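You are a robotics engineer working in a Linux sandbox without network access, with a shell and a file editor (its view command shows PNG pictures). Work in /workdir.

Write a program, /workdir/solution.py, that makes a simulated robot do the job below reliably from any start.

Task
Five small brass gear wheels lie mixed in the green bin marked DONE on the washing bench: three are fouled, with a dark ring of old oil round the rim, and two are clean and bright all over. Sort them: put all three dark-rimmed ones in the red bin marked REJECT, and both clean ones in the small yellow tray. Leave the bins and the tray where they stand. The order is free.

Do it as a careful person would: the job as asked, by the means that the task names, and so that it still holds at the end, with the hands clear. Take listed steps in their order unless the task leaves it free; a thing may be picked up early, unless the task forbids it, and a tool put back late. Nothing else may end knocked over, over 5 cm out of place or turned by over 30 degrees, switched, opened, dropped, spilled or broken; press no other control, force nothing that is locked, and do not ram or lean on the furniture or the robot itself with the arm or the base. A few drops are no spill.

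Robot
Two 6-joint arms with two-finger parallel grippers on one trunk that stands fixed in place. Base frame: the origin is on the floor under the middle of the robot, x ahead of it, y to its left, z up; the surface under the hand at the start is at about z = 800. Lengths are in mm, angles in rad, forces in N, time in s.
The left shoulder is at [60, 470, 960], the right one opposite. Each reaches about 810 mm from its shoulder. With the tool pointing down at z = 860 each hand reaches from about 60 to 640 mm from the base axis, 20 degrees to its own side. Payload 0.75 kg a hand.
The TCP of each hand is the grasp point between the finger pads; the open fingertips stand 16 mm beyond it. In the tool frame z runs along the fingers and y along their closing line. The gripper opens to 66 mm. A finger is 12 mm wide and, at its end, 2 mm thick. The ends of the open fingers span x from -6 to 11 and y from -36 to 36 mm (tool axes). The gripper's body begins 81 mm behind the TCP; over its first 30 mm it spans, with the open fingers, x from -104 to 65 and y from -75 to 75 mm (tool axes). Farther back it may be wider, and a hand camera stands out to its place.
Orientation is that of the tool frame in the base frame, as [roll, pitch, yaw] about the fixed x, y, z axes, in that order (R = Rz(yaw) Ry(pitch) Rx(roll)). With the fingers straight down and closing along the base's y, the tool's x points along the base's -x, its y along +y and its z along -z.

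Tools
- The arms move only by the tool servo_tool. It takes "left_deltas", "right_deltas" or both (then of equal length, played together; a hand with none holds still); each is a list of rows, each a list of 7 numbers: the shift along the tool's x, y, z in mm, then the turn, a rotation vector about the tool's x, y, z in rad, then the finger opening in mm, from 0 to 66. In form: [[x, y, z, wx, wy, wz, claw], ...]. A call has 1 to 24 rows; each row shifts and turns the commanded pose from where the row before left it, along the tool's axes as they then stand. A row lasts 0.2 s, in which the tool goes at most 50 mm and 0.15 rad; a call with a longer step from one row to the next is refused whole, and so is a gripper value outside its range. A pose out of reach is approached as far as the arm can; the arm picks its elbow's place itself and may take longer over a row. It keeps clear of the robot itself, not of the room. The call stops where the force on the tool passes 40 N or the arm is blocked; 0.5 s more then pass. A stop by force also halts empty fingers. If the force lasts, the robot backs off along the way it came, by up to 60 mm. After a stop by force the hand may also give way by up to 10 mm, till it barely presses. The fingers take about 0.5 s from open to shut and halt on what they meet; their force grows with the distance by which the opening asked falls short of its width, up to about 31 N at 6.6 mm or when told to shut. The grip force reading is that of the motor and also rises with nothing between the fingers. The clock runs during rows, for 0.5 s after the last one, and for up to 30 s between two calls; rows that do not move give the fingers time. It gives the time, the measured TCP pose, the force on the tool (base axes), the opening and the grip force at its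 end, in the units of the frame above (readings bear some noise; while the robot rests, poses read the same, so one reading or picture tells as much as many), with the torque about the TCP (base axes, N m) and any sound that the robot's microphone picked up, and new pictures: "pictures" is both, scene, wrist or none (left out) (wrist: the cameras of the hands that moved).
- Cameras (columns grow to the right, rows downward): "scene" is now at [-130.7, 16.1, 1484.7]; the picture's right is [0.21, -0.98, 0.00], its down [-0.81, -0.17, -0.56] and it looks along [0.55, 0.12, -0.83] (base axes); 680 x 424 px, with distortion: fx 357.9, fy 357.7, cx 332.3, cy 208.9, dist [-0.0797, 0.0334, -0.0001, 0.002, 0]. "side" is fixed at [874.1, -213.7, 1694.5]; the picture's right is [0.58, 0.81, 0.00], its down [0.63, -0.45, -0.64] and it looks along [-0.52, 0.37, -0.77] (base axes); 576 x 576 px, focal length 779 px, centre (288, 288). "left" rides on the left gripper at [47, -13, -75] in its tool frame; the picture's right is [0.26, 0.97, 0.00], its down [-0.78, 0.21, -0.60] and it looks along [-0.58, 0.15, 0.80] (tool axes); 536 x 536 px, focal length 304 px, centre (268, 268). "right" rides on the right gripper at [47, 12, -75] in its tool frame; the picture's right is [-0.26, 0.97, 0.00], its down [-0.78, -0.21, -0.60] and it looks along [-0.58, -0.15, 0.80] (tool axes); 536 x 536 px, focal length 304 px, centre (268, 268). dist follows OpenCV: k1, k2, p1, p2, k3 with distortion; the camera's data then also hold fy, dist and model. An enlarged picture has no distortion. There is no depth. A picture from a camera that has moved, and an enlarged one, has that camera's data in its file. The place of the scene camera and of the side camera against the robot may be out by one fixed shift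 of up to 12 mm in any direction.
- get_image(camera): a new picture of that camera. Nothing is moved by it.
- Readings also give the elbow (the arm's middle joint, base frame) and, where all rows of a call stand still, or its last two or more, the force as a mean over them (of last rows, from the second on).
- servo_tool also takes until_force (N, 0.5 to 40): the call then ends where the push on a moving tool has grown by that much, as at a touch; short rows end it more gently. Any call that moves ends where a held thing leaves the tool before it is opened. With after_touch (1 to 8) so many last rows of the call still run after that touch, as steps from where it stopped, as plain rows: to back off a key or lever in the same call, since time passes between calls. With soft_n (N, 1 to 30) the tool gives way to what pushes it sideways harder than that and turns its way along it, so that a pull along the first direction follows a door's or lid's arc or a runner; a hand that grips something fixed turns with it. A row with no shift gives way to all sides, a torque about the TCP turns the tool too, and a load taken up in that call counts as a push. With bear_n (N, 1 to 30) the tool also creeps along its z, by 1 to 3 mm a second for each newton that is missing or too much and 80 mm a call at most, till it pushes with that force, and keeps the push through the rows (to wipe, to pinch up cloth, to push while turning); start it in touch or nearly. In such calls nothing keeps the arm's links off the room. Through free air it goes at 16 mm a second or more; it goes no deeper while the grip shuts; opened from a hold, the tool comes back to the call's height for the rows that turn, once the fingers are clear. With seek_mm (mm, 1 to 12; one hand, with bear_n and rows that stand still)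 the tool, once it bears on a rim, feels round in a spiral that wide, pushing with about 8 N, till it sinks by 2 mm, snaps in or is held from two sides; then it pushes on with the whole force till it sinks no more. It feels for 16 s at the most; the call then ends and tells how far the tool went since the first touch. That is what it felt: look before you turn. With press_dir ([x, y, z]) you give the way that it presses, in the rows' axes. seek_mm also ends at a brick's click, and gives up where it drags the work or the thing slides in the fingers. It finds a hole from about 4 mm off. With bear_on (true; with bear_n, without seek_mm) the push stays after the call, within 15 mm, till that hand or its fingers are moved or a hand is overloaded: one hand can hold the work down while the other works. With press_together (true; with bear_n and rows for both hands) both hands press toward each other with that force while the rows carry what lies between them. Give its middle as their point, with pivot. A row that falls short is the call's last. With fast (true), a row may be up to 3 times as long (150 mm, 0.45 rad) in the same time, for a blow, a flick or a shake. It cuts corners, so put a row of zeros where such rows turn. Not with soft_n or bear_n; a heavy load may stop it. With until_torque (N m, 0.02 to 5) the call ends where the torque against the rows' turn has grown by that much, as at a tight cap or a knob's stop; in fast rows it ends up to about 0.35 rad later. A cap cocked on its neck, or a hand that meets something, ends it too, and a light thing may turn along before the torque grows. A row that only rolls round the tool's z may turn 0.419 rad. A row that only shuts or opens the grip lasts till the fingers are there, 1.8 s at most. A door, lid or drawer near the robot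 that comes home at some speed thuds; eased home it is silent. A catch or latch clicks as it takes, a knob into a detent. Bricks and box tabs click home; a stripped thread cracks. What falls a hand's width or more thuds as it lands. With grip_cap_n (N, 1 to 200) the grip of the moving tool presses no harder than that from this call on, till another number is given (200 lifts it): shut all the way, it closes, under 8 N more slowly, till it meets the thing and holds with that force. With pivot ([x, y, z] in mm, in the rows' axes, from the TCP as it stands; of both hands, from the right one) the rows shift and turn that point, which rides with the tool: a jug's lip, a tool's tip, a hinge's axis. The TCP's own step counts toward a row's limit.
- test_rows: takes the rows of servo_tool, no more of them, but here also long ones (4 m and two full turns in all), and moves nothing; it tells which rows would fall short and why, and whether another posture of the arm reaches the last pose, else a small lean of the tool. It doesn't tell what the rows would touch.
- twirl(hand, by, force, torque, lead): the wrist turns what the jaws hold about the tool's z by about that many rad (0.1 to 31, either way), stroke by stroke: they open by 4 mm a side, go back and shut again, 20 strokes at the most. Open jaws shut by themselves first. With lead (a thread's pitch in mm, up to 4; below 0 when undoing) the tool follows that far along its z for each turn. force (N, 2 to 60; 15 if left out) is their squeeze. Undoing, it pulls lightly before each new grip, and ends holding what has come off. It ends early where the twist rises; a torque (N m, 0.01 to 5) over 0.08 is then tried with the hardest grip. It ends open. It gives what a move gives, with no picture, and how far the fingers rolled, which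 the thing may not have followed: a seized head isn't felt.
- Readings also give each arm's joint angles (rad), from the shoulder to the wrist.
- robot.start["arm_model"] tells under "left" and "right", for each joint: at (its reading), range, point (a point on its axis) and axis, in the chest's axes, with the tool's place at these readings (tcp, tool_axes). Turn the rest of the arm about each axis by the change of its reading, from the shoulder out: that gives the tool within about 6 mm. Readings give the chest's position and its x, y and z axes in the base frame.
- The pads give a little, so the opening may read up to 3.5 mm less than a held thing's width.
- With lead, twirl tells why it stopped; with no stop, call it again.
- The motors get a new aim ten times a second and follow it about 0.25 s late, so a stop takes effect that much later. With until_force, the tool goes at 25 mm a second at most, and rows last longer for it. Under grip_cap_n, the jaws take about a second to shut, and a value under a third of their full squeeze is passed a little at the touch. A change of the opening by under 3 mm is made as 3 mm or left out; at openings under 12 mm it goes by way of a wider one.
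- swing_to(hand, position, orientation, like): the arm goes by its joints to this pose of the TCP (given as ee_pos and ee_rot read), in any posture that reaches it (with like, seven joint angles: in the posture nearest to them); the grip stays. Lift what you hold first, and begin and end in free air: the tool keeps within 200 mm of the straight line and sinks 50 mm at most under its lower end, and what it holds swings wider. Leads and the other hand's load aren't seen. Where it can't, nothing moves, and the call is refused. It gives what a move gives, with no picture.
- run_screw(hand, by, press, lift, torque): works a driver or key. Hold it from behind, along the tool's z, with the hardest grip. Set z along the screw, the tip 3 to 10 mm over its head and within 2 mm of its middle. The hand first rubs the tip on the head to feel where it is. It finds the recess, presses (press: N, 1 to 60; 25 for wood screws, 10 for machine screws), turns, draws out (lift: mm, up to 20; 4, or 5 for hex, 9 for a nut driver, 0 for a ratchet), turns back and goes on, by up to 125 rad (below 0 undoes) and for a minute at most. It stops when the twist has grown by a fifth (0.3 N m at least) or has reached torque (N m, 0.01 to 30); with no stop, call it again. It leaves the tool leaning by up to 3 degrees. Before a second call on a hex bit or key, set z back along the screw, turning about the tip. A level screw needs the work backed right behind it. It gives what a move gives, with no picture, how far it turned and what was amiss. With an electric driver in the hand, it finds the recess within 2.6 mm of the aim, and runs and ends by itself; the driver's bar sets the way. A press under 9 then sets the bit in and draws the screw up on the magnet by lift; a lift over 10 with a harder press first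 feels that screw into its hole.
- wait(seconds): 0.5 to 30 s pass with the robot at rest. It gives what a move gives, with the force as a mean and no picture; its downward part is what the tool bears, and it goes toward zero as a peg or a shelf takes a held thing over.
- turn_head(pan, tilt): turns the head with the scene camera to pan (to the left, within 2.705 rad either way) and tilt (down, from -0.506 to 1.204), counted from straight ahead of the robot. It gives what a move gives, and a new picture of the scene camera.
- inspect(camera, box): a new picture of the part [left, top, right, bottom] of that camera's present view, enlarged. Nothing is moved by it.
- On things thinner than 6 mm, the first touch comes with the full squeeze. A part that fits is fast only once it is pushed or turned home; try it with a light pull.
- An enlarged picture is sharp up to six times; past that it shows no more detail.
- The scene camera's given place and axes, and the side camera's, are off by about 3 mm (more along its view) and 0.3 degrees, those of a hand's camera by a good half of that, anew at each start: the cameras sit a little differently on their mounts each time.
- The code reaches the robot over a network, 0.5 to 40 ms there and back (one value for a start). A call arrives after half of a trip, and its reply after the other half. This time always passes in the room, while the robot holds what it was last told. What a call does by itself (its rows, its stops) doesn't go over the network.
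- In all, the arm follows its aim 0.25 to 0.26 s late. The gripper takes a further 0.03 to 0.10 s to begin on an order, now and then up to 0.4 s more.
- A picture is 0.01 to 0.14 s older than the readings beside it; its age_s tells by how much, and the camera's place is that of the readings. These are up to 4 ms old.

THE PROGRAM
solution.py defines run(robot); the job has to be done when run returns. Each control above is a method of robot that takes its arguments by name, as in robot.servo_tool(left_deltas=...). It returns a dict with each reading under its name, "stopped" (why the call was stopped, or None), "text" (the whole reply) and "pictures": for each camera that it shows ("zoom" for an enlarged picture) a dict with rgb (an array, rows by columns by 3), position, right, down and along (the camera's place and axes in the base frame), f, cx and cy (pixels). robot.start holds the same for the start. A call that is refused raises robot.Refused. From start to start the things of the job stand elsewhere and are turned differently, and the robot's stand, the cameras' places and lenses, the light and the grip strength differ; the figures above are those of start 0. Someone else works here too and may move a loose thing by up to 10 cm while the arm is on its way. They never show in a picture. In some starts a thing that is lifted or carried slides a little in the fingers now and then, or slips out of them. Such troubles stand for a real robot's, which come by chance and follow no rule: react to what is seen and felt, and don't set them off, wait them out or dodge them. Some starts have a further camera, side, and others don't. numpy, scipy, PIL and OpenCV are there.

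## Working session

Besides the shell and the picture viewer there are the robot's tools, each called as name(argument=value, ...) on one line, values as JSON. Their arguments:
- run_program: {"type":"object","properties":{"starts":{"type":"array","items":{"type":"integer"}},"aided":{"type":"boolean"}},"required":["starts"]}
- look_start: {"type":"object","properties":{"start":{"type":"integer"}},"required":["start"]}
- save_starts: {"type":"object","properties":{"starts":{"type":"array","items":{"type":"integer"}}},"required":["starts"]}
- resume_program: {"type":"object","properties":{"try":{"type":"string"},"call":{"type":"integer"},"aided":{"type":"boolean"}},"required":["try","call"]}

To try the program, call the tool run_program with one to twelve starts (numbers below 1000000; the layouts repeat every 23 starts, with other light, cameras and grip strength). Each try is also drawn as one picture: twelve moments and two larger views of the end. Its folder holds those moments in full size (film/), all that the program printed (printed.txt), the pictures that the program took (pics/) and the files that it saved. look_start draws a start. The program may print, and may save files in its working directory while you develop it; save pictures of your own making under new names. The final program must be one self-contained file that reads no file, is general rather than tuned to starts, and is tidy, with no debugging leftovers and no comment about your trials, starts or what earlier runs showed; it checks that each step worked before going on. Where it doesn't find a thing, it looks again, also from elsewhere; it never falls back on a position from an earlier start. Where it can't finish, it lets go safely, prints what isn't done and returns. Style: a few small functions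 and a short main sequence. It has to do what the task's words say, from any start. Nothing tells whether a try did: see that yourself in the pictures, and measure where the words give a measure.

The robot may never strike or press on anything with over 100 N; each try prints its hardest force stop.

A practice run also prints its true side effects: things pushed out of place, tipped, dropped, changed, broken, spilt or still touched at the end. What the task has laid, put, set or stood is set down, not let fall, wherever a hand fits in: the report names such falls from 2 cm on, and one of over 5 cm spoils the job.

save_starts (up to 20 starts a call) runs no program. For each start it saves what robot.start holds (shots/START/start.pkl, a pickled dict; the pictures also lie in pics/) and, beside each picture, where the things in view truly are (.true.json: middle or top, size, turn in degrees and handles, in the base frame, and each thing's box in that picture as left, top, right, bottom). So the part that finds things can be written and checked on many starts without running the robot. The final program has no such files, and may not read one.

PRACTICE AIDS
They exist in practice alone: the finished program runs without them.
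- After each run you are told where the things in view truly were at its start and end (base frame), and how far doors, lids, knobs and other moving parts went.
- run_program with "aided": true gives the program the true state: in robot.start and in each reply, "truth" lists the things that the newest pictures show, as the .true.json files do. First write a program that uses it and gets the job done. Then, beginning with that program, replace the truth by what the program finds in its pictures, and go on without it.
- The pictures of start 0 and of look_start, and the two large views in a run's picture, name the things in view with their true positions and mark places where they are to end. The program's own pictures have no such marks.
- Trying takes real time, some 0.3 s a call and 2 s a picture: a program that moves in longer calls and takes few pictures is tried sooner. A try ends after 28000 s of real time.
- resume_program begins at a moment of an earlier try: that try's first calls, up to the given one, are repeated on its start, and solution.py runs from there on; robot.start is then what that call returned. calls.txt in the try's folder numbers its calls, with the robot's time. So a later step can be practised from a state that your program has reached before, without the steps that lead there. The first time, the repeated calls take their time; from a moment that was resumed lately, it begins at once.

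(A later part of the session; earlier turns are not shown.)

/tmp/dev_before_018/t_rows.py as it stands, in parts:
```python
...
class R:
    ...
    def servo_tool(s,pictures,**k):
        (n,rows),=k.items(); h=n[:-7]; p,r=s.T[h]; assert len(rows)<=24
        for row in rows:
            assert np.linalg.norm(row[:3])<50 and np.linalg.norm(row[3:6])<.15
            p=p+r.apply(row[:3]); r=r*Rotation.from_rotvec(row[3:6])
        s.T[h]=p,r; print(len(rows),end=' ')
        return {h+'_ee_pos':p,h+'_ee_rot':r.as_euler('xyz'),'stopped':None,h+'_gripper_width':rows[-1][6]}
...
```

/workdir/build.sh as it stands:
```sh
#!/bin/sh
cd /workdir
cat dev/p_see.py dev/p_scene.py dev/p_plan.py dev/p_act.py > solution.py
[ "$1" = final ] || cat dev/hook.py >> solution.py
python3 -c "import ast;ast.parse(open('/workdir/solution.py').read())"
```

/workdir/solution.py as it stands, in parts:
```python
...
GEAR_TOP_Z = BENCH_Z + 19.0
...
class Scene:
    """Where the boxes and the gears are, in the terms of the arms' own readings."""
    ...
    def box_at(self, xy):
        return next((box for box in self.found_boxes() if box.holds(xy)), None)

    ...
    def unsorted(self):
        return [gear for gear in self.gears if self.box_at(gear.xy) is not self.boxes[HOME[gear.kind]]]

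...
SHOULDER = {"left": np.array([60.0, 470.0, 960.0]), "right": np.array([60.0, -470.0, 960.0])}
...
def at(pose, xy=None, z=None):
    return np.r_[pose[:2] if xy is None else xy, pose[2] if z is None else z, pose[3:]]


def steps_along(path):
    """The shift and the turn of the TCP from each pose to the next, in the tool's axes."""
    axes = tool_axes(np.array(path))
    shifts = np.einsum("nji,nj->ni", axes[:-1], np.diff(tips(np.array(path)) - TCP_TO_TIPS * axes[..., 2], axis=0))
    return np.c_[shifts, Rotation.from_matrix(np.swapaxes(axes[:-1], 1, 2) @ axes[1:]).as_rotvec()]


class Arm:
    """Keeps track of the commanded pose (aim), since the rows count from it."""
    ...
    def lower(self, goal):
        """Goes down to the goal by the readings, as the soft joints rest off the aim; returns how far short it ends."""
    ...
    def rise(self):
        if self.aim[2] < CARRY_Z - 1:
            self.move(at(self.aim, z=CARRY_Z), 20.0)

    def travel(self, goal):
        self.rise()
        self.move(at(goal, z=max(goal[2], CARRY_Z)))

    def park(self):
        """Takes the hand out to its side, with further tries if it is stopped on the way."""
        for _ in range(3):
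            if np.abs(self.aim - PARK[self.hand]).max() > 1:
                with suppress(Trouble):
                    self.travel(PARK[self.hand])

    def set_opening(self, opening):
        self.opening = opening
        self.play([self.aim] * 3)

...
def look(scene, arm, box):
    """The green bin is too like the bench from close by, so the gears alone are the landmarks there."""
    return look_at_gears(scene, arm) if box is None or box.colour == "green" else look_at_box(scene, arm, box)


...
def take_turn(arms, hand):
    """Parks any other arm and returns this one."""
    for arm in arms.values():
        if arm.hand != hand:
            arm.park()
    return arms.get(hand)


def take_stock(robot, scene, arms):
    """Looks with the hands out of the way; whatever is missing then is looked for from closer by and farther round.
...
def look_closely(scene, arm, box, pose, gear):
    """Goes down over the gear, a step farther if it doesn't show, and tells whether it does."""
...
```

```bash
cd /workdir; ./build.sh; cat dev/lg.py dev/tr.py dev/st.py dev/ev.py dev/show.py dev/crop.py dev/bx.py
```

```text
import sys,pickle
exec(open('/workdir/dev/p_see.py').read()+open('/workdir/dev/p_scene.py').read()+open('/workdir/dev/p_plan.py').read())
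import glob
sys.path.insert(0,'/workdir/dev'); from mont import mont
np.set_printoptions(precision=1,suppress=True,linewidth=200)
def load(run):
    L=pickle.load(open(glob.glob(f'/workdir/runs/{run}/log.pkl')[0],'rb'))['log']
    if run.startswith('012'):
        for a,b in zip(L,L[1:]):
            if a['name']=='servo_tool': a['state']['aim']=b['state']['aim']
    return L
def pic(e):
    p=dict(next(iter(e['r']['pictures'].values()))); p['rgb']=cv2.imdecode(p['jpg'],1); return p
def line(i,e):
    w='/'.join(x for x in e['where'] if x not in('call','run','play','move','<module>','try_move','carry'))
    if e['name']!='servo_tool': return f"{i+1} {e['name']} {w}"
    h='left' if 'left_deltas' in e['args'] else 'right'; r=e['r']; aim=e['state']['aim'][h]
    R=Rotation.from_euler('xyz',r[h+'_ee_rot']).as_matrix(); tips=r[h+'_ee_pos']+10*R[:,2]; F=np.array(r[h+'_contact_force'])
    return f"{i+1} {h[0]} {w} n{len(e['args'][h+'_deltas'])} aim{aim[:3].round()} {np.degrees(aim[3:]).round()} s{posture(h,aim)[0]:.0f} err{(tips-aim[:3]).round()} F{F.round()} {np.linalg.norm(F):.0f} w{r[h+'_gripper_width']}"+(' STOP' if r['stopped'] else '')
if __name__=='__main__':
    L=load(sys.argv[1]); a,b=int(sys.argv[2]),int(sys.argv[3])
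    for i in range(a-1,min(b,len(L))):
        print(line(i,L[i]))
        if L[i]['r'].get('stopped'): print('   ',L[i]['r']['stopped'])
import sys
exec(open('/workdir/dev/lg.py').read().split("if __name__")[0])
L=load(sys.argv[1]); last=set()
for i in range(int(sys.argv[2])-1,min(int(sys.argv[3]),len(L))):
    T=L[i]['r'].get('truth',[])
    cur={(t['name'][:6],*t['centre'],round(t.get('yaw',0)),t.get('tilt')) for t in T if 'centre' in t and 'door' not in t['name'] and (sys.argv[4] in t['name'])}
    if cur-last: print(i+1,*[' '.join('%g'%v if not isinstance(v,str) else v for v in c)+' |' for c in cur-last])
    last|=cur
# the known gears whenever they change
import sys
exec(open('/workdir/dev/lg.py').read().split("if __name__")[0])
L=load(sys.argv[1]); last=None
for i,e in enumerate(L[:-1]):
    if not int(sys.argv[2])<=i+1<=int(sys.argv[3]): continue
    st=L[i+1]['state']
    G=[(g[0],g[1],(g+('?',))[2]) for g in st['gears']]; s=' '.join(f"{k[0]}{sh[0]}({xy[0]:.0f},{xy[1]:.0f})" for k,xy,sh in G)
    key=[(k,sh,tuple((xy/15).round())) for k,xy,sh in G]
    if key!=last and e['name']!='servo_tool': print(line(i,e)[:70],'|',s)
    if e['name']!='servo_tool': last=key
# bin movements, with what was believed at the time
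import sys
exec(open('/workdir/dev/lg.py').read().split("if __name__")[0])
for run in sys.argv[1:]:
    L=load(run); last={}
    for i,e in enumerate(L):
        for t in e['r'].get('truth',[]):
            if t['name'] in('parts bin','kit tray') and 'centre' in t:
                k={200:'green',140:'red',110:'yellow'}.get(int(round(t['size'][0],-1)),'?'); v=np.array([*t['centre'],t.get('yaw',0),t.get('tilt',0)])
                if k in last and np.abs(v-last[k]).max()>2.5:
                    b=e['state']['boxes'].get(k)
                    print(run[4:],k,(v-last[k]).round(),'believed off',None if b is None else (np.array(b[:2])-last[k][:2]).round(),'%.0f'%((np.degrees(b[2])-last[k][3]+45)%90-45) if b else '','|',line(i,e).replace('try_move/','').replace('carry/','')[:120])
                    last[k]=v
                last.setdefault(k,v)
import sys
exec(open('/workdir/dev/lg.py').read().split("if __name__")[0])
L=load(sys.argv[1]); ims=[]
for a in sys.argv[3:]:
    i=int(a)-1
    while not L[i]['r']['pictures']: i+=1
    im=pic(L[i])['rgb']; k=int(sys.argv[2])/im.shape[0]; im=cv2.resize(im,None,fx=k,fy=k,interpolation=cv2.INTER_AREA)
    cv2.putText(im,str(i+1),(3,16),0,0.6,(255,0,255),2); ims.append(im)
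mont(ims,max(1,1500//max(i.shape[1] for i in ims)),'/workdir/pics/a.png')
# crops round the aimed-at gear: run:call ...
import sys
exec(open('/workdir/dev/lg.py').read().split("if __name__")[0])
ims=[]
for a in sys.argv[1:]:
    run,call=a.split(':'); L=load(run.replace('_','_start')); i=int(call)-1
    e=L[i]; p=pic(e); h=e['args']['camera']; aim=e['state']['aim'][h]
    u,v=project(p,np.r_[aim[:2],GEAR_TOP_Z]).astype(int); r=int(304*70/np.linalg.norm(np.r_[aim[:2],GEAR_TOP_Z]-p['position']))
    im=cv2.copyMakeBorder(p['rgb'],400,400,400,400,0)[v+400-r:v+400+r,u+400-r:u+400+r]
    im=cv2.resize(im,(300,300),interpolation=cv2.INTER_CUBIC); cv2.putText(im,a,(3,16),0,0.6,(255,0,255),2); ims.append(im)
    print(a,np.degrees(aim[3:]).round(),aim[:3].round(),[(g.kind,g.shows,(g.xy-aim[:2]).round()) for g in find_gears(p,aim[:2],40)])
mont(ims,4,'/workdir/pics/a.png')
# believed box pose error over time
import sys
exec(open('/workdir/dev/lg.py').read().split("if __name__")[0])
L=load(sys.argv[1]); col=sys.argv[2]; true=None; lastb=None
for i,e in enumerate(L):
    for t in e['r'].get('truth',[]):
        if t['name'] in('parts bin','kit tray') and 'centre' in t:
            k={200:'green',140:'red',110:'yellow'}.get(int(round(t['size'][0],-1)),'?')
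            if k==col: true=np.array([*t['centre'][:2],t.get('yaw',0)])
    b=e['state']['boxes'][col] if e['state'] else None
    if b is not None and true is not None and (lastb is None or np.abs(np.array(b)-lastb).max()>0.01):
        print(i, line(i-1,L[i-1]).replace('try_move/','')[:70], '| err',(np.array(b[:2])-true[:2]).round(), '%.0f'%((np.degrees(b[2])-true[2]+180)%360-180), "off",e['state']['offset'].round())
        lastb=np.array(b)
```

run_program(starts=[210], aided=true)

```text
start 210: the program ran to its end; ended at 303 s after 197 calls; force stops 0; side effects: none; picture: runs/021_start210/film.png
truly, at the start (base frame, mm): oily pinion middle [505.0, 141.0, 812.0], turned 90.0 degrees; inspection reject bin top [506.0, 451.0, 804.0], turned 75.0 degrees; oily pinion middle [455.0, 171.0, 812.0], turned 90.0 degrees; oily pinion middle [555.0, 111.0, 812.0], turned 90.0 degrees; brass pinion middle [455.0, 111.0, 812.0], turned 90.0 degrees; first kit tray top [446.0, -131.0, 803.0], turned 155.0 degrees; brass pinion middle [555.0, 171.0, 812.0], turned 90.0 degrees; parts bin middle [506.0, 451.0, 835.0], turned 75.0 degrees; kit tray middle [446.0, -131.0, 820.0], turned 154.0 degrees; parts bin middle [505.0, 141.0, 845.0], turned -90.0 degrees; wash button middle [742.0, 195.0, 962.0], slid to -0.0 (shut 0.0, open 4.0); cleaner lid middle [788.0, 390.0, 953.0], turned to -0.0 degrees (shut 0.0, open 100.0); wash time dial middle [736.0, 140.0, 882.0], turned to 0.0 degrees (shut 0.0, open 60.0); ultrasonic cleaner power switch middle [736.0, 80.0, 957.0], turned to 0.0 degrees (shut 0.0, open 90.0); washing bench first drawer middle [548.0, 120.0, 676.0], slid to 0.0 (shut 0.0, open 331.0)
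truly, at the end (base frame, mm): oily pinion middle [497.0, 455.0, 812.0], turned 124.0 degrees; inspection reject bin top [505.0, 451.0, 804.0], turned 74.0 degrees; oily pinion middle [536.0, 419.0, 812.0], turned 111.0 degrees; oily pinion middle [450.0, 455.0, 812.0], turned 131.0 degrees; brass pinion middle [459.0, -142.0, 811.0], turned -56.0 degrees; first kit tray top [446.0, -131.0, 803.0], turned 155.0 degrees; brass pinion middle [418.0, -122.0, 811.0], turned -167.0 degrees; parts bin middle [505.0, 451.0, 835.0], turned 74.0 degrees; sponge middle [480.0, -880.0, 816.0]
truly, parts that move: wash button slides from 0 (shut) to 4 (open) mm: -0 at the start, -0 to -0 on the way, -0 at the end; cleaner lid turns from 0 (shut) to 100 (open) degrees: -0 at the start, -0 to -0 on the way, -0 at the end; wash time dial turns from 0 (shut) to 60 (open) degrees: 0 at the start, 0 to 0 on the way, 0 at the end; ultrasonic cleaner power switch turns from 0 (shut) to 90 (open) degrees: 0 at the start, 0 to 0 on the way, 0 at the end; washing bench first drawer slides from 0 (shut) to 331 (open) mm: 0 at the start, 0 to 0 on the way, 0 at the end; drying cabinet door turns from 0 (shut) to 110 (open) degrees: 0 at the start, 0 to 0 on the way, 0 at the end
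6 left fouled [509. 137.] -> red 
31 left fouled [453. 179.] -> red 
Trouble: the left hand missed the gear.
47 left fouled [546. 114.] -> red 
71 left fouled [506. 175.] -> red 
92 left clean [446. 114.] -> green [411. -12.]
113 right clean [412. -14.] -> yellow 
139 left clean [544. 174.] -> green [411. -12.]
161 right clean [413. -13.] -> yellow 
Done: 3 of 3 fouled gears are in the red box.
Done: 2 of 2 clean gears are in the yellow box.
```

```bash
cd /workdir; head -c 1500 runs/020_start210/calls.txt; echo; awk 'NR>=60 && NR<=260' runs/020_start210/calls.txt | cut -c1-150; ls runs/020_start210 runs/020_start210/pics | head -30
```

```text
1 2.4 s servo_tool
2 6.3 s servo_tool
3 7.5 s turn_head
4 8.0 s inspect
5 8.4 s inspect
6 8.7 s inspect
7 16.1 s servo_tool
8 16.1 s get_image
9 17.3 s servo_tool
10 19.3 s servo_tool
11 19.3 s get_image
12 20.2 s servo_tool
13 21.7 s servo_tool
14 22.5 s servo_tool
15 22.5 s get_image
16 23.9 s servo_tool
17 23.9 s get_image
18 25.8 s servo_tool
19 25.8 s get_image
20 27.6 s servo_tool
21 28.3 s servo_tool
22 28.3 s get_image
23 29.6 s servo_tool
24 29.6 s get_image
25 31.5 s servo_tool
26 31.5 s get_image
27 33.1 s servo_tool
28 33.8 s servo_tool
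29 33.8 s get_image
30 36.4 s servo_tool
31 39.9 s servo_tool
32 40.9 s turn_head
33 41.3 s inspect
34 41.7 s inspect
35 42.0 s inspect
36 49.9 s servo_tool
37 49.9 s get_image
38 52.5 s servo_tool
39 52.5 s get_image
40 53.4 s servo_tool
41 54.9 s servo_tool
42 55.6 s servo_tool
43 55.6 s get_image
44 57.0 s servo_tool
45 59.8 s servo_tool
46 62.1 s servo_tool
47 63.1 s turn_head
48 63.3 s get_image
49 64.8 s servo_tool
50 66.8 s servo_tool
51 66.8 s get_image
52 67.7 s servo_tool
53 69.2 s servo_tool
54 70.5 s servo_tool
55 72.8 s servo_tool
56 74.2 s servo_tool
57 74.2 s get_image
58 83.1 s servo_tool
59 83.1 s get_image
60 85.8 s servo_tool
61 85.8 s get_image
62 86.7 s servo_tool
63 88.1 s servo_tool
64 88.8 s servo_tool
65 89.5 s servo_tool
66 89.5 s get_image
67 90.9 s servo_tool
68 93.7 s servo_tool
69 96.2 s servo_tool
70 97.2 s turn_head
71 97.5 s get_image
72 99.0 s servo_tool
73 100.0 s turn_head
74 100.2 s get_image
75
60 85.8 s servo_tool
61 85.8 s get_image
62 86.7 s servo_tool
63 88.1 s servo_tool
64 88.8 s servo_tool
65 89.5 s servo_tool
66 89.5 s get_image
67 90.9 s servo_tool
68 93.7 s servo_tool
69 96.2 s servo_tool
70 97.2 s turn_head
71 97.5 s get_image
72 99.0 s servo_tool
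73 100.0 s turn_head
74 100.2 s get_image
75 104.5 s servo_tool
76 105.5 s turn_head
77 105.7 s get_image
78 108.4 s servo_tool
79 108.4 s get_image
80 110.2 s servo_tool
81 110.9 s servo_tool
82 112.2 s servo_tool
83 114.5 s servo_tool
84 115.9 s servo_tool
85 115.9 s get_image
86 122.8 s servo_tool
87 122.8 s get_image
88 125.6 s servo_tool
89 125.6 s get_image
90 126.5 s servo_tool
91 128.0 s servo_tool
92 128.0 s get_image
93 129.6 s servo_tool
94 132.4 s servo_tool
95 135.2 s servo_tool
96 136.2 s turn_head
97 136.3 s get_image
98 138.2 s servo_tool
99 139.2 s turn_head
100 139.4 s get_image
101 142.1 s servo_tool
102 142.1 s get_image
103 143.8 s servo_tool
104 144.5 s servo_tool
105 145.2 s servo_tool
106 146.6 s servo_tool
107 148.9 s servo_tool
108 150.2 s servo_tool
109 150.2 s get_image
110 168.0 s servo_tool
111 168.0 s get_image
112 170.6 s servo_tool
113 170.6 s get_image
114 171.6 s servo_tool
115 173.1 s servo_tool
116 173.8 s servo_tool
117 174.5 s servo_tool
118 174.5 s get_image
119 175.9 s servo_tool
120 179.2 s servo_tool
121 180.3 s servo_tool
122 183.9 s servo_tool
123 184.9 s turn_head
124 185.2 s inspect
125 185.6 s inspect
126 185.9 s inspect
127 189.6 s servo_tool
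128 189.6 s get_image
129 193.2 s servo_tool
130 195.3 s servo_tool
131 195.3 s get_image
132 198.0 s servo_tool
133 198.0 s get_image
134 211.9 s servo_tool
135 211.9 s get_image
136 214.6 s servo_tool
137 214.6 s get_image
138 215.5 s servo_tool
139 216.8 s servo_tool
140 217.5 s servo_tool
141 218.2 s servo_tool
142 218.2 s get_image
143 219.6 s servo_tool
144 222.4 s servo_tool
145 224.3 s servo_tool
146 225.3 s turn_head
147 225.6 s get_image
148 228.2 s servo_tool
149 228.2 s get_image
150 229.9 s servo_tool
151 230.6 s servo_tool
152 231.3 s servo_tool
153 232.6 s servo_tool
154 235.1 s servo_tool
155 236.4 s servo_tool
156 236.4 s get_image
157 243.4 s servo_tool
158 248.0 s servo_tool
159 248.0 s get_image
160 250.6 s servo_tool
161 250.6 s get_image
162 251.5 s servo_tool
163 253.1 s servo_tool
164 253.1 s get_image
165 254.4 s servo_tool
166 257.2 s servo_tool
167 258.8 s servo_tool
168 259.8 s turn_head
169 259.9 s get_image
170 261.2 s servo_tool
171 262.2 s turn_head
172 262.4 s get_image
173 264.9 s servo_tool
174 264.9 s get_image
175 266.5 s servo_tool
176 268.7 s servo_tool
177 271.0 s servo_tool
178 272.3 s servo_tool
179 272.3 s get_image
180 285.0 s servo_tool
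181 285.0 s get_image
182 291.7 s servo_tool
183 292.6 s servo_tool
184 294.5 s servo_tool
185 294.5 s get_image
186 295.4 s servo_tool
187 296.8 s servo_tool
188 297.6 s servo_tool
189 299.4 s servo_tool
190 301.2 s servo_tool
191 303.1 s servo_tool
192 307.9 s servo_tool
193 308.9 s turn_head
194 309.5 s inspect
195 309.8 s inspect
196 310.1 s inspect
197 322.3 s servo_tool
198 322.3 s get_image
199 325.6 s servo_tool
200 325.6 s get_image
201 326.7 s servo_tool
202 326.7 s get_image
203 328.8 s servo_tool
204 333.2 s servo_tool
205 334.2 s turn_head
206 334.7 s inspect
207 335.0 s inspect
208 335.3 s inspect
209 347.9 s servo_tool
210 347.9 s get_image
211 350.9 s servo_tool
212 352.0 s servo_tool
213 352.0 s get_image
214 353.3 s servo_tool
215 354.5 s servo_tool
216 356.0 s servo_tool
217 360.5 s servo_tool
218 361.5 s turn_head
219 362.1 s inspect
220 362.4 s inspect
221 362.8 s inspect
222 375.0 s servo_tool
223 375.0 s get_image
224 377.0 s servo_tool
225 379.1 s servo_tool
226 380.3 s servo_tool
227 380.3 s get_image
228 381.6 s servo_tool
229 383.1 s servo_tool
230 384.6 s servo_tool
231 389.3 s servo_tool
232 390.3 s turn_head
233 390.8 s inspect
234 391.1 s inspect
235 391.5 s inspect
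236 402.8 s servo_tool
237 402.8 s get_image
238 404.9 s servo_tool
239 406.8 s servo_tool
240 406.8 s get_image
241 408.9 s servo_tool
242 412.7 s servo_tool
243 413.7 s turn_head
244 414.1 s inspect
245 414.4 s inspect
246 414.8 s inspect
247 427.5 s servo_tool
248 427.5 s get_image
249 430.4 s servo_tool
250 430.4 s get_image
251 431.6 s servo_tool
252 432.9 s servo_tool
253 433.6 s servo_tool
254 433.6 s get_image
255 435.0 s servo_tool
256 435.0 s get_image
257 436.8 s servo_tool
258 436.8 s get_image
259 437.9 s servo_tool
260 439.0 s servo_tool
runs/020_start210:
calls.txt
film
film.png
pics
printed.txt
solution.py

runs/020_start210/pics:
000_left.json
000_left.png
000_right.json
000_right.png
000_scene.json
000_scene.png
000_side.json
000_side.png
004_scene.json
004_scene.png
005_zoom.json
005_zoom.png
006_zoom.json
006_zoom.png
007_zoom.json
007_zoom.png
010_left.json
010_left.png
013_left.json
013_left.png
018_left.json
```

```bash
cd /workdir; ls runs/020_start210/pics/*.png | xargs -n1 basename | tr '\n' ' '; cat dev/mont.py; cat runs/020_start210/pics/010_left.json
```

```text
000_left.png 000_right.png 000_scene.png 000_side.png 004_scene.png 005_zoom.png 006_zoom.png 007_zoom.png 010_left.png 013_left.png 018_left.png 020_left.png 022_left.png 026_left.png 028_left.png 030_left.png 034_left.png 038_scene.png 039_zoom.png 040_zoom.png 041_zoom.png 044_left.png 046_left.png 051_left.png 056_scene.png 057_left.png 060_left.png 067_left.png 070_left.png 072_left.png 078_left.png 083_scene.png 084_left.png 086_scene.png 087_left.png 089_scene.png 090_left.png 092_left.png 099_left.png 102_left.png 104_left.png 107_left.png 112_scene.png 113_left.png 115_scene.png 116_left.png 118_left.png 126_left.png 129_left.png 131_left.png 136_left.png 142_scene.png 143_zoom.png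 144_zoom.png 145_zoom.png 147_right.png 151_left.png 153_left.png 156_left.png 158_left.png 163_left.png 168_scene.png 169_left.png 171_left.png 178_left.png 182_right.png 184_right.png 187_right.png 192_scene.png 193_right.png 195_scene.png 196_right.png 198_right.png 203_right.png 206_right.png 210_right.png 219_scene.png 220_zoom.png 221_zoom.png 222_zoom.png 224_left.png 227_left.png 229_left.png 232_scene.png 233_zoom.png 234_zoom.png 235_zoom.png 237_right.png 241_right.png 246_scene.png 247_zoom.png 248_zoom.png 249_zoom.png 251_right.png 255_right.png 261_scene.png 262_zoom.png 263_zoom.png 264_zoom.png 266_left.png 269_left.png 273_scene.png 274_zoom.png 275_zoom.png 276_zoom.png 278_left.png 280_left.png 284_left.png 286_left.png 289_left.png 293_left.png 295_left.png 297_left.png 300_scene.png 301_zoom.png 302_zoom.png 303_zoom.png 305_left.png 307_left.png 310_scene.png 311_zoom.png 312_zoom.png 313_zoom.png 315_left.png 317_left.png 320_scene.png 321_zoom.png 322_zoom.png 323_zoom.png 325_left.png 327_left.png 332_scene.png 333_zoom.png 334_zoom.png 335_zoom.png 337_left.png 339_left.png 343_left.png 345_left.png 348_scene.png 349_zoom.png 350_zoom.png 351_zoom.png 354_right.png 357_right.png 361_scene.png 362_zoom.png 363_zoom.png 364_zoom.png 366_left.png 368_left.png 371_scene.png 372_zoom.png 373_zoom.png 374_zoom.png 376_left.png 378_left.png 383_scene.png 384_zoom.png 385_zoom.png 386_zoom.png 388_left.png 390_left.png 395_scene.png 396_zoom.png 397_zoom.png 398_zoom.png 400_left.png 402_left.png 406_left.png 408_left.png 411_scene.png 412_zoom.png 413_zoom.png 414_zoom.png 417_right.png 419_right.png 423_right.png 425_right.png 429_scene.png 430_zoom.png 431_zoom.png 432_zoom.png 434_left.png 436_left.png 438_left.png 441_scene.png 442_zoom.png 443_zoom.png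 444_zoom.png 446_left.png 449_left.png 452_scene.png 453_zoom.png 454_zoom.png 455_zoom.png 457_left.png 459_left.png 462_scene.png 463_zoom.png 464_zoom.png 465_zoom.png 467_right.png 470_right.png 475_scene.png 476_zoom.png 477_zoom.png 478_zoom.png 480_right.png 483_right.png 486_scene.png 487_zoom.png 488_zoom.png 489_zoom.png 491_left.png 493_left.png 497_left.png 499_left.png 502_left.png 504_left.png 508_left.png 512_scene.png 513_left.png 515_left.png 523_left.png 526_right.png 528_right.png 533_right.png 535_right.png 540_right.png 544_scene.png 545_right.png 547_scene.png 548_right.png 550_right.png 556_right.png 558_scene.png 559_zoom.png 560_zoom.png 561_zoom.png 563_right.png 566_left.png 568_left.png import cv2,numpy as np
def mont(ims,cols,path,size=None):
    if size: ims=[cv2.resize(i,size,interpolation=cv2.INTER_AREA) for i in ims]
    h=max(i.shape[0] for i in ims); w=max(i.shape[1] for i in ims)
    rows=(len(ims)+cols-1)//cols
    M=np.zeros((rows*h,cols*w,3),np.uint8)
    for k,i in enumerate(ims):
        M[k//cols*h:k//cols*h+i.shape[0],k%cols*w:k%cols*w+i.shape[1]]=i
    cv2.imwrite(path,M[:,:,::-1])
{"position": [437.3, 128.5, 1038.1], "right": [-0.2554, 0.9662, -0.0359], "down": [0.6981, 0.21, 0.6846], "along": [0.6689, 0.1498, -0.7281], "f": 303.8, "cx": 268.0, "cy": 268.0, "age_s": 0.091}
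```

resume_program(try="020_start210", call=178, aided=true)

```text
start 210: the program ran to its end; ended at 681 s after 221 calls; force stops 1, the hardest at 40 N; side effects: none; picture: runs/022_start210/film.png
truly, at the start (base frame, mm): oily pinion middle [505.0, 141.0, 812.0], turned 90.0 degrees; inspection reject bin top [506.0, 451.0, 804.0], turned 75.0 degrees; oily pinion middle [455.0, 171.0, 812.0], turned 90.0 degrees; oily pinion middle [555.0, 111.0, 812.0], turned 90.0 degrees; brass pinion middle [455.0, 111.0, 812.0], turned 90.0 degrees; first kit tray top [446.0, -131.0, 803.0], turned 155.0 degrees; brass pinion middle [555.0, 171.0, 812.0], turned 90.0 degrees; parts bin middle [506.0, 451.0, 835.0], turned 75.0 degrees; kit tray middle [446.0, -131.0, 820.0], turned 154.0 degrees; parts bin middle [505.0, 141.0, 845.0], turned -90.0 degrees; wash button middle [742.0, 195.0, 962.0], slid to -0.0 (shut 0.0, open 4.0); cleaner lid middle [788.0, 390.0, 953.0], turned to -0.0 degrees (shut 0.0, open 100.0); wash time dial middle [736.0, 140.0, 882.0], turned to 0.0 degrees (shut 0.0, open 60.0); ultrasonic cleaner power switch middle [736.0, 80.0, 957.0], turned to 0.0 degrees (shut 0.0, open 90.0); washing bench first drawer middle [548.0, 120.0, 676.0], slid to 0.0 (shut 0.0, open 331.0)
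truly, at the end (base frame, mm): oily pinion middle [530.0, 415.0, 812.0], turned 19.0 degrees; inspection reject bin top [506.0, 451.0, 804.0], turned 75.0 degrees; oily pinion middle [506.0, 469.0, 812.0], turned 90.0 degrees; oily pinion middle [459.0, 456.0, 812.0], turned 107.0 degrees; brass pinion middle [462.0, -112.0, 811.0], turned -108.0 degrees; first kit tray top [446.0, -131.0, 803.0], turned 155.0 degrees; brass pinion middle [442.0, -146.0, 811.0], turned 123.0 degrees; parts bin middle [506.0, 451.0, 835.0], turned 75.0 degrees; sponge middle [480.0, -880.0, 816.0]
truly, parts that move: wash button slides from 0 (shut) to 4 (open) mm: -0 at the start, -0 to -0 on the way, -0 at the end; cleaner lid turns from 0 (shut) to 100 (open) degrees: -0 at the start, -0 to -0 on the way, -0 at the end; wash time dial turns from 0 (shut) to 60 (open) degrees: 0 at the start, 0 to 0 on the way, 0 at the end; ultrasonic cleaner power switch turns from 0 (shut) to 90 (open) degrees: 0 at the start, 0 to 0 on the way, 0 at the end; washing bench first drawer slides from 0 (shut) to 331 (open) mm: 0 at the start, 0 to 0 on the way, 0 at the end; drying cabinet door turns from 0 (shut) to 110 (open) degrees: 0 at the start, 0 to 0 on the way, 0 at the end
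14 left clean [387.  70.] -> green [409. -12.]
Trouble: the clean gear has moved.
27 left clean [409.  89.] -> green [433. -24.]
Trouble: the clean gear has moved.
41 left clean [413.  90.] -> green [433. -24.]
Trouble: the left hand has no room to get there.
48 right clean [385.  51.] -> yellow 
Trouble: the clean gear has moved.
69 right clean [394.  48.] -> yellow 
Trouble: the clean gear has moved.
81 left clean [399.  63.] -> green [457. -36.]
   STOP call 96 stopped in row 1 (left hand): the force on the tool passed its limit at 40 N (the readings are from after the stop); the commanded pose is now the mea
Trouble: the left hand was stopped.
102 left clean [398.  36.] -> green [421.  84.]
Trouble: the clean gear has moved.
118 right clean [365.  50.] -> yellow 
Trouble: the clean gear has moved.
131 left clean [377.  54.] -> green [409.  72.]
Trouble: the clean gear has moved.
149 right clean [378.  28.] -> yellow 
Trouble: the clean gear has moved.
161 left clean [377.  44.] -> green [409.  72.]
183 right clean [410.  71.] -> yellow 
Done: 3 of 3 fouled gears are in the red box.
Done: 2 of 2 clean gears are in the yellow box.
```

```bash
cd /workdir; python3 dev/tr.py 022_start210 1 221 pinion; python3 dev/ev.py 022_start210; python3 dev/st.py 022_start210 1 221; python3 dev/lg.py 022_start210 12 102
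```

```text
1 brass  442 -146 811 123 0 | brass  403 71 812 -160 180 | oily p 506 469 812 90 0 | oily p 459 456 812 107 0 | oily p 530 415 812 19 0 |
58 brass  404 71 812 -160 180 |
59 brass  403 66 812 -159 180 |
61 brass  400 57 812 -157 180 |
86 brass  400 53 812 -156 180 |
87 brass  397 40 812 -154 180 |
90 brass  392 48 812 -149 180 |
108 brass  388 45 812 -149 180 |
109 brass  388 44 812 -148 180 |
111 brass  378 48 812 -150 180 |
138 brass  379 46 817 -150 173 |
139 brass  379 46 816 -150 174 |
141 brass  378 38 812 -148 180 |
166 brass  378 31 812 -145 180 |
167 brass  378 32 812 -145 180 |
170 brass  377 37 812 -148 179 |
171 brass  395 63 933 -147 178 |
172 brass  411 81 941 -144 167 |
173 brass  411 81 942 -144 167 |
175 brass  413 69 863 -144 166 |
177 brass  408 70 856 -144 166 |
178 brass  409 64 815 -145 169 |
179 brass  409 64 813 -149 176 |
180 brass  407 64 812 -150 180 |
181 brass  404 71 812 -156 180 |
194 brass  404 75 812 -157 180 |
195 brass  330 53 951 -156 179 |
196 brass  445 -139 964 -105 159 |
197 brass  445 -139 965 -104 159 |
199 brass  460 -124 882 -109 168 |
201 brass  448 -130 864 -109 166 |
202 brass  459 -117 828 -109 167 |
203 brass  461 -115 817 -109 167 |
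204 brass  463 -114 815 -109 167 |
205 brass  462 -112 811 -108 180 |
start210 green [-2. -4.  0.  1.  0.] believed off [-0. -6.] 0 | 59 r pick_up/lower n1 aim[386.  70. 800.] [ 38.   1. 191.] s572 err[ 9. 15. 45.] F[12. 33. 12.] 37 w50.0
start210 green [-5. -6.  0.  2.  0.] believed off [ 2. -2.] -1 | 61 r pick_up/look_closely n4 aim[399.  72. 854.] [ 38.   1. 191.] s574 err[-17.  -1.  -1.] F[12. 31. -6.] 34 w51.0
start210 green [ -6. -12.   0.   4.   0.] believed off [-1. -5.] 1 | 87 l pick_up/lower n4 aim[398.  44. 812.] [ -23.  -22. -148.] s547 err[ 6. 10. 13.] F[ 6.  9. 25.] 27 w50.7
start210 green [-5. -3.  0.  0.  0.] believed off [-3. -5.] 1 | 108 l pick_up/lower n4 aim[389.  39. 812.] [-23. -30.  42.] s527 err[12.  7. 11.] F[-9. 15. 10.] 20 w50.8
start210 green [-8.  3.  0. -1.  0.] believed off [ 2. -2.] 1 | 111 l pick_up/look_closely n4 aim[392.  46. 854.] [-23. -30.  42.] s528 err[  9.  18. -16.] F[-1. -0. -8.] 8 w50.8
start210 green [ 1. -7. 12.  0.  7.] believed off [-4. -6.] 1 | 138 l pick_up/lower n4 aim[375.  48. 811.] [ -17.  -13. -160.] s534 err[ 8.  0. 19.] F[ 1.  6. 16.] 17 w50.0
start210 green [ -3.   2. -12.   2.  -7.] believed off [-5.  1.] 1 | 141 l pick_up/look_closely n4 aim[376.  46. 854.] [ -17.  -13. -160.] s543 err[ 6.  7. -7.] F[-8.  8. -4.] 12 w50.8
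start210 green [-2. -6.  0.  2.  0.] believed off [-4. -6.] 1 | 166 l pick_up/lower n4 aim[374.  44. 810.] [-13. -11.  19.] s531 err[ 7. -0. 12.] F[3. 0. 8.] 9 w50.4
start210 green [-6.  1.  0. -1.  0.] believed off [-2. -0.] -1 | 171 l hover/travel/rise n9 aim[368.  41. 958.] [-13. -11.  19.] s565 err[ 28.  27. -18.] F[-2.  0. -9.] 9 w35.7
4 turn_head take_stock/survey/scene_picture | 
7 inspect take_stock/survey/zoom_on | fr(462,452) fr(509,464) ct(445,-150)
9 get_image take_stock/peek/picture | fr(462,452) fr(509,464) ct(449,-141)
12 get_image take_stock/peek/picture | fr(453,444) fr(500,454) ct(449,-141) fr(524,400)
14 get_image take_stock/peek/picture | fr(453,444) fr(500,454) ct(449,-141) fr(524,400) ct(387,70)
20 get_image pick_up/look_closely/look/look_at_gears/picture | fr(453,444) fr(500,454) ct(449,-141) fr(524,400) ct(409,88)
27 inspect take_stock/survey/zoom_on | fr(462,451) fr(509,464) ct(445,-150) fr(524,400) ct(409,89)
29 get_image pick_up/hover/look/look_at_gears/picture | fr(462,451) fr(509,464) ct(445,-150) fr(524,400) ct(386,51)
31 get_image pick_up/hover/look/look_at_gears/picture | fr(462,451) fr(509,464) ct(445,-150) fr(524,400) ct(396,76)
34 get_image pick_up/look_closely/look/look_at_gears/picture | fr(462,451) fr(509,464) ct(445,-150) fr(524,400) ct(411,90)
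38 turn_head take_stock/survey/scene_picture | fr(462,450) fr(509,463) ct(445,-150) fr(524,399) ct(413,90)
43 get_image pick_up/hover/look/look_at_gears/picture | fr(462,451) fr(509,464) ct(445,-150) fr(524,399) ct(387,53)
45 turn_head take_stock/survey/scene_picture | fr(461,451) fr(508,464) ct(445,-150) fr(523,400) ct(385,51)
51 get_image pick_up/hover/look/look_at_gears/picture | fr(462,451) fr(509,464) ct(445,-150) fr(523,400) ct(407,79)
62 get_image pick_up/look_closely/look/look_at_gears/picture | fr(462,451) fr(509,464) ct(445,-150) fr(523,400) ct(397,63)
66 turn_head take_stock/survey/scene_picture | fr(463,451) fr(509,463) ct(445,-150) fr(524,399) ct(394,48)
74 get_image pick_up/look_closely/look/look_at_gears/picture | fr(462,451) fr(509,464) ct(445,-150) fr(524,399) ct(398,63)
99 turn_head take_stock/survey/scene_picture | fr(462,451) fr(509,464) ct(445,-150) fr(524,400) ct(398,36)
106 get_image pick_up/look_closely/look/look_at_gears/picture | fr(462,451) fr(509,464) ct(445,-150) fr(524,400) ct(393,47)
112 get_image pick_up/look_closely/look/look_at_gears/picture | fr(462,451) fr(509,464) ct(445,-150) fr(524,400) ct(381,48)
115 turn_head take_stock/survey/scene_picture | fr(462,451) fr(509,464) ct(445,-150) fr(524,399) ct(365,50)
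124 get_image pick_up/look_closely/look/look_at_gears/picture | fr(462,452) fr(509,464) ct(445,-150) fr(524,399) ct(378,55)
136 get_image pick_up/look_closely/look/look_at_gears/picture | fr(462,451) fr(509,464) ct(445,-150) fr(524,399) ct(376,46)
142 get_image pick_up/look_closely/look/look_at_gears/picture | fr(462,451) fr(509,464) ct(445,-150) fr(524,399) ct(377,36)
154 get_image pick_up/look_closely/look/look_at_gears/picture | fr(462,452) fr(509,464) ct(445,-150) fr(524,400) ct(377,45)
169 get_image pick_up/picture | fr(462,452) fr(509,464) ct(445,-150) fr(523,399) ct(382,37)
173 turn_head put_down/hover/scene_picture | fr(462,452) fr(509,464) ct(445,-150) fr(523,399)
183 get_image put_down/look/look_at_gears/picture | fr(462,452) fr(509,464) ct(445,-150) fr(523,399) ct(410,71)
197 turn_head put_down/hover/scene_picture | fr(462,452) fr(509,464) ct(445,-150) fr(523,399)
198 get_image put_down/hover/look/look_at_box/picture | fr(462,452) fr(509,464) ct(446,-141) fr(523,399)
208 get_image put_down/look/look_at_box/picture | fr(462,452) fr(509,464) ct(446,-140) fr(523,399) ct(468,-105)
210 turn_head take_stock/survey/scene_picture | fr(462,452) fr(509,464) ct(445,-148) fr(523,399) ct(467,-113)
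215 get_image take_stock/peek/picture | fr(462,452) fr(509,464) ct(450,-139) fr(523,399) ct(471,-104)
218 get_image take_stock/peek/picture | fr(454,442) fr(501,453) ct(450,-139) fr(524,399) ct(471,-104)
12 get_image take_stock/peek/picture
13 l take_stock/peek/travel n9 aim[473. 160. 988.] [  1.  -0. -37.] s565 err[-4.  3. -9.] F[-19.  15.  -6.] 25 w65.8
14 get_image take_stock/peek/picture
15 l pick_up/hover/travel n24 aim[388.  72. 959.] [   3.   -1. -196.] s541 err[ -8.   5. -19.] F[ 13. -15.   3.] 20 w50.8
16 l pick_up/hover/travel n1 aim[387.  70. 958.] [   3.   -1. -200.] s541 err[ -8.   5. -19.] F[ 10. -11.   1.] 15 w50.8
17 get_image pick_up/hover/look/look_at_gears/picture
18 l pick_up/hover/travel n7 aim[394.  74. 958.] [  29.  -12. -190.] s403 err[-76.  32. -16.] F[  9. -13.  -0.] 16 w50.8
19 l pick_up/look_closely n7 aim[394.  74. 854.] [  29.  -12. -190.] s418 err[-24.  11.  -6.] F[-12.  14.   9.] 21 w51.1
20 get_image pick_up/look_closely/look/look_at_gears/picture
21 l park/travel/rise n7 aim[394.  74. 958.] [  29.  -12. -190.] s403 err[-75.  31. -16.] F[  6. -11.  -3.] 13 w50.8
22 l take_turn/park/travel n24 aim[ 256.  515. 1035.] [  5.  -2. -31.] s333 err[-20.   5.  -1.] F[-5. -3. -8.] 10 w50.8
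23 l take_turn/park/travel n5 aim[ 230.  600. 1050.] [0. 0. 0.] s369 err[-2. -4. -2.] F[-5. -5. -8.] 11 w50.8
24 turn_head take_stock/survey/scene_picture
25 inspect take_stock/survey/zoom_on
26 inspect take_stock/survey/zoom_on
27 inspect take_stock/survey/zoom_on
28 l pick_up/hover/travel n24 aim[409.  89. 958.] [ -21.  -22. -154.] s565 err[50. 60. -6.] F[-19.  11.  -3.] 22 w50.8
29 get_image pick_up/hover/look/look_at_gears/picture
30 l pick_up/hover/travel n8 aim[386.  51. 958.] [   5.    3. -150.] s565 err[-15.  -3. -26.] F[-1.  2. -6.] 7 w50.8
31 get_image pick_up/hover/look/look_at_gears/picture
32 l pick_up/hover/travel n8 aim[396.  76. 958.] [  35.  -12. -189.] s384 err[-94.  33. -14.] F[  5. -14.  -0.] 15 w50.8
33 l pick_up/look_closely n7 aim[396.  76. 854.] [  35.  -12. -189.] s405 err[-25.  12.  -6.] F[-7. 10.  4.] 13 w50.8
34 get_image pick_up/look_closely/look/look_at_gears/picture
35 l park/travel/rise n7 aim[396.  76. 958.] [  35.  -12. -189.] s384 err[-94.  32. -15.] F[  6. -11.  -4.] 13 w50.8
36 l take_turn/park/travel n24 aim[ 257.  516. 1035.] [  6.  -2. -30.] s330 err[-24.   4.  -2.] F[-6. -3. -8.] 10 w50.8
37 l take_turn/park/travel n5 aim[ 230.  600. 1050.] [0. 0. 0.] s369 err[-3. -4. -1.] F[-6. -5. -8.] 12 w50.8
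38 turn_head take_stock/survey/scene_picture
39 inspect take_stock/survey/zoom_on
40 inspect take_stock/survey/zoom_on
41 inspect take_stock/survey/zoom_on
42 l pick_up/hover/travel n24 aim[413.  90. 958.] [ -19.  -21. -153.] s565 err[46. 56. -7.] F[-16.  10.  -2.] 19 w50.8
43 get_image pick_up/hover/look/look_at_gears/picture
44 l take_turn/park/travel n24 aim[ 230.  600. 1050.] [0. 0. 0.] s369 err[-1. -2. -4.] F[ 4.  1. -2.] 5 w50.8
45 turn_head take_stock/survey/scene_picture
46 inspect take_stock/survey/zoom_on
47 inspect take_stock/survey/zoom_on
48 inspect take_stock/survey/zoom_on
49 r pick_up/hover/travel n24 aim[ 348. -107.  980.] [  3.   7. 159.] s474 err[-10. -24.  16.] F[ -9. -13.  -6.] 17 w51.0
50 r pick_up/hover/travel n8 aim[385.  51. 958.] [  6.  13. 210.] s565 err[-15. -35.  22.] F[ -7. -12.  -0.] 14 w51.0
51 get_image pick_up/hover/look/look_at_gears/picture
52 r pick_up/hover/travel n6 aim[407.  79. 958.] [ 27.  18. 203.] s507 err[-68. -47.   1.] F[10. 22.  1.] 24 w51.0
53 get_image pick_up/hover/look/look_at_gears/picture
54 r pick_up/hover/travel n5 aim[403.  80. 958.] [ 39.   3. 191.] s565 err[-107.  -11.   18.] F[ -3. -28.  -6.] 28 w51.0
55 r pick_up/look_closely n7 aim[403.  80. 854.] [ 38.   1. 191.] s582 err[-21.  -0.  22.] F[-10. -28.  -0.] 30 w51.0
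56 get_image pick_up/look_closely/look/look_at_gears/picture
57 r pick_up/lower n3 aim[381.  77. 854.] [ 38.   1. 191.] s573 err[-17.  -3.  -2.] F[11. 34. -3.] 36 w51.0
58 r pick_up/lower n4 aim[398.  82. 812.] [ 38.   1. 191.] s588 err[-2.  8. 34.] F[-14. -26.   9.] 31 w50.5
59 r pick_up/lower n1 aim[386.  70. 800.] [ 38.   1. 191.] s572 err[ 9. 15. 45.] F[12. 33. 12.] 37 w50.0
60 get_image pick_up/picture
61 r pick_up/look_closely n4 aim[399.  72. 854.] [ 38.   1. 191.] s574 err[-17.  -1.  -1.] F[12. 31. -6.] 34 w51.0
62 get_image pick_up/look_closely/look/look_at_gears/picture
63 r park/travel/rise n7 aim[399.  72. 958.] [ 38.   2. 191.] s565 err[-103.   -4.   -1.] F[ 7. 30.  1.] 31 w51.0
64 r take_turn/park/travel n24 aim[ 257. -492. 1035.] [ 6.  0. 31.] s323 err[-25.  -2.   3.] F[ -8.   3. -11.] 14 w51.0
65 r take_turn/park/travel n5 aim[ 230. -600. 1050.] [0. 0. 0.] s369 err[-3. -1. -1.] F[ -7.   7. -10.] 14 w51.0
66 turn_head take_stock/survey/scene_picture
67 inspect take_stock/survey/zoom_on
68 inspect take_stock/survey/zoom_on
69 inspect take_stock/survey/zoom_on
70 r pick_up/hover/travel n24 aim[372. -36. 970.] [ 21.   4. 160.] s495 err[-57. -14.  18.] F[ -6. -17.  -6.] 19 w51.0
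71 r pick_up/hover/travel n4 aim[394.  48. 958.] [ 24.   4. 184.] s561 err[-59. -13.  20.] F[ -8. -26.  -6.] 28 w51.0
72 get_image pick_up/hover/look/look_at_gears/picture
73 r pick_up/look_closely n7 aim[394.  48. 854.] [ 24.   4. 184.] s560 err[-13.  -2.  21.] F[-12. -22.   1.] 25 w51.0
74 get_image pick_up/look_closely/look/look_at_gears/picture
75 r park/travel/rise n7 aim[394.  48. 958.] [ 24.   4. 184.] s561 err[-58. -13.  -5.] F[ 0. -3. -9.] 9 w51.0
76 r take_turn/park/travel n24 aim[ 251. -516. 1038.] [ 3.  1. 24.] s337 err[-15.  -4.   2.] F[ -8.   3. -10.] 13 w51.0
77 r take_turn/park/travel n4 aim[ 230. -600. 1050.] [0. 0. 0.] s369 err[-2. -0. -1.] F[ -6.   8. -10.] 14 w51.0
78 turn_head take_stock/survey/scene_picture
79 inspect take_stock/survey/zoom_on
80 inspect take_stock/survey/zoom_on
81 inspect take_stock/survey/zoom_on
82 l pick_up/hover/travel n23 aim[399.  63. 958.] [ -22.  -24. -148.] s565 err[52. 66. -7.] F[-13.   8.  -1.] 15 w50.8
83 get_image pick_up/hover/look/look_at_gears/picture
84 l pick_up/look_closely n7 aim[399.  63. 854.] [ -23.  -22. -148.] s542 err[12. 16. -5.] F[ 4. -2.  5.] 7 w50.8
85 get_image pick_up/look_closely/look/look_at_gears/picture
86 l pick_up/lower n1 aim[399.  49. 854.] [ -23.  -22. -148.] s551 err[11. 19. -8.] F[-18.  17.   3.] 25 w50.5
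87 l pick_up/lower n4 aim[398.  44. 812.] [ -23.  -22. -148.] s547 err[ 6. 10. 13.] F[ 6.  9. 25.] 27 w50.7
88 l pick_up/lower n1 aim[394.  45. 805.] [ -23.  -22. -148.] s543 err[10.  8. 20.] F[11.  6. 31.] 33 w51.9
89 get_image pick_up/picture
90 l pick_up/look_closely n4 aim[400.  55. 854.] [ -23.  -22. -148.] s548 err[  4.  16. -24.] F[-6.  4. -6.] 9 w50.8
91 get_image pick_up/look_closely/look/look_at_gears/picture
92 l pick_up/look_closely n3 aim[400.  55. 833.] [ -23.  -22. -148.] s544 err[ 2.  7. -8.] F[ 6. -4.  3.] 8 w50.8
93 get_image pick_up/look_closely/look/look_at_gears/picture
94 l pick_up/lower n1 aim[398.  48. 833.] [ -23.  -22. -148.] s547 err[-0.  8. -8.] F[-15.  13.   2.] 20 w50.8
95 l pick_up/lower n3 aim[400.  47. 812.] [ -23.  -22. -148.] s547 err[-1.  7. 13.] F[-14.  20.  25.] 35 w52.1
96 l pick_up/lower n1 aim[401.  48. 805.] [ -23.  -22. -148.] s547 err[-2.  7. 20.] F[-2.  1.  2.] 3 w51.2 STOP
    stopped in row 1 (left hand): the force on the tool passed its limit at 40 N (the readings are from after the stop); the commanded pose is now the measured one
97 l park/travel/rise n8 aim[399.  54. 958.] [ -21.  -24. -148.] s565 err[ 53.  62. -12.] F[ 20. -12.   2.] 23 w50.8
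98 l take_turn/park/travel n23 aim[ 230.  600. 1050.] [0. 0. 0.] s369 err[-2. -1. -9.] F[ 2.  1. -3.] 4 w50.8
99 turn_head take_stock/survey/scene_picture
100 inspect take_stock/survey/zoom_on
101 inspect take_stock/survey/zoom_on
102 inspect take_stock/survey/zoom_on
```

```bash
cd /workdir; mkdir -p /tmp/dev_v2 && cp dev/p_*.py /tmp/dev_v2/; cat > dev/x_slide.py <<'EOF'


def _truth(r):
    return [(t['name'][:9], t['centre'], t.get('yaw'), t.get('tilt')) for t in r.get('truth', []) if ('brass' in t['name'] or (t['name']=='parts bin' and t['size'][0]>190))]

def _run(robot):
    scene = Scene()
    arms = {hand: Arm(robot, hand, scene) for hand in SHOULDER}
    take_stock(robot, scene, arms)
    gear = scene.unsorted()[0]
    print(gear)
    arm = take_turn(arms, 'left')
    box = scene.box_at(gear.xy)
    arm.opening = 0
    pose = np.r_[gear.xy, GEAR_TOP_Z + 10, -0.15, -0.15, np.radians(-150)]
    arm.travel(pose)
    print(look(scene, arm, box), gear.xy)
    print(look_closely(scene, arm, box, pose, gear), gear.xy)
    way = np.array([1, 1]) / 2 ** .5
    print('short', arm.lower(at(pose, gear.xy + 2 * way)), arm.pose(), arm.aim)
    print(_truth(robot.get_image(camera='left')))
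    r = robot.servo_tool(left_deltas=[[0, 0, 0, 0, 0, 0, 0]] * 8, bear_n=4, pictures='none'); arm.reading = r
    print(r['text'][:900]); print(arm.pose(), _truth(robot.get_image(camera='left')))
    path = [arm.aim + np.r_[way * 5 * k, 0, 0, 0, 0] for k in range(0, 11)]
    rows = [[*map(float, s), 0.0] for s in steps_along(path)]
    r = robot.servo_tool(left_deltas=rows, bear_n=4, pictures='none'); arm.reading = r; arm.aim = path[-1]
    print(r['text'][:900]); print(arm.pose(), arm.aim, _truth(robot.get_image(camera='left')))
    arm.rise(); print(arm.pose(), arm.aim)
    arm.set_opening(66)
    print(_truth(robot.get_image(camera='left')))
    arm.park(); print(arm.pose(), arm.aim)
EOF
./build.sh; cat dev/x_slide.py >> solution.py
```

```text
(no output)
```

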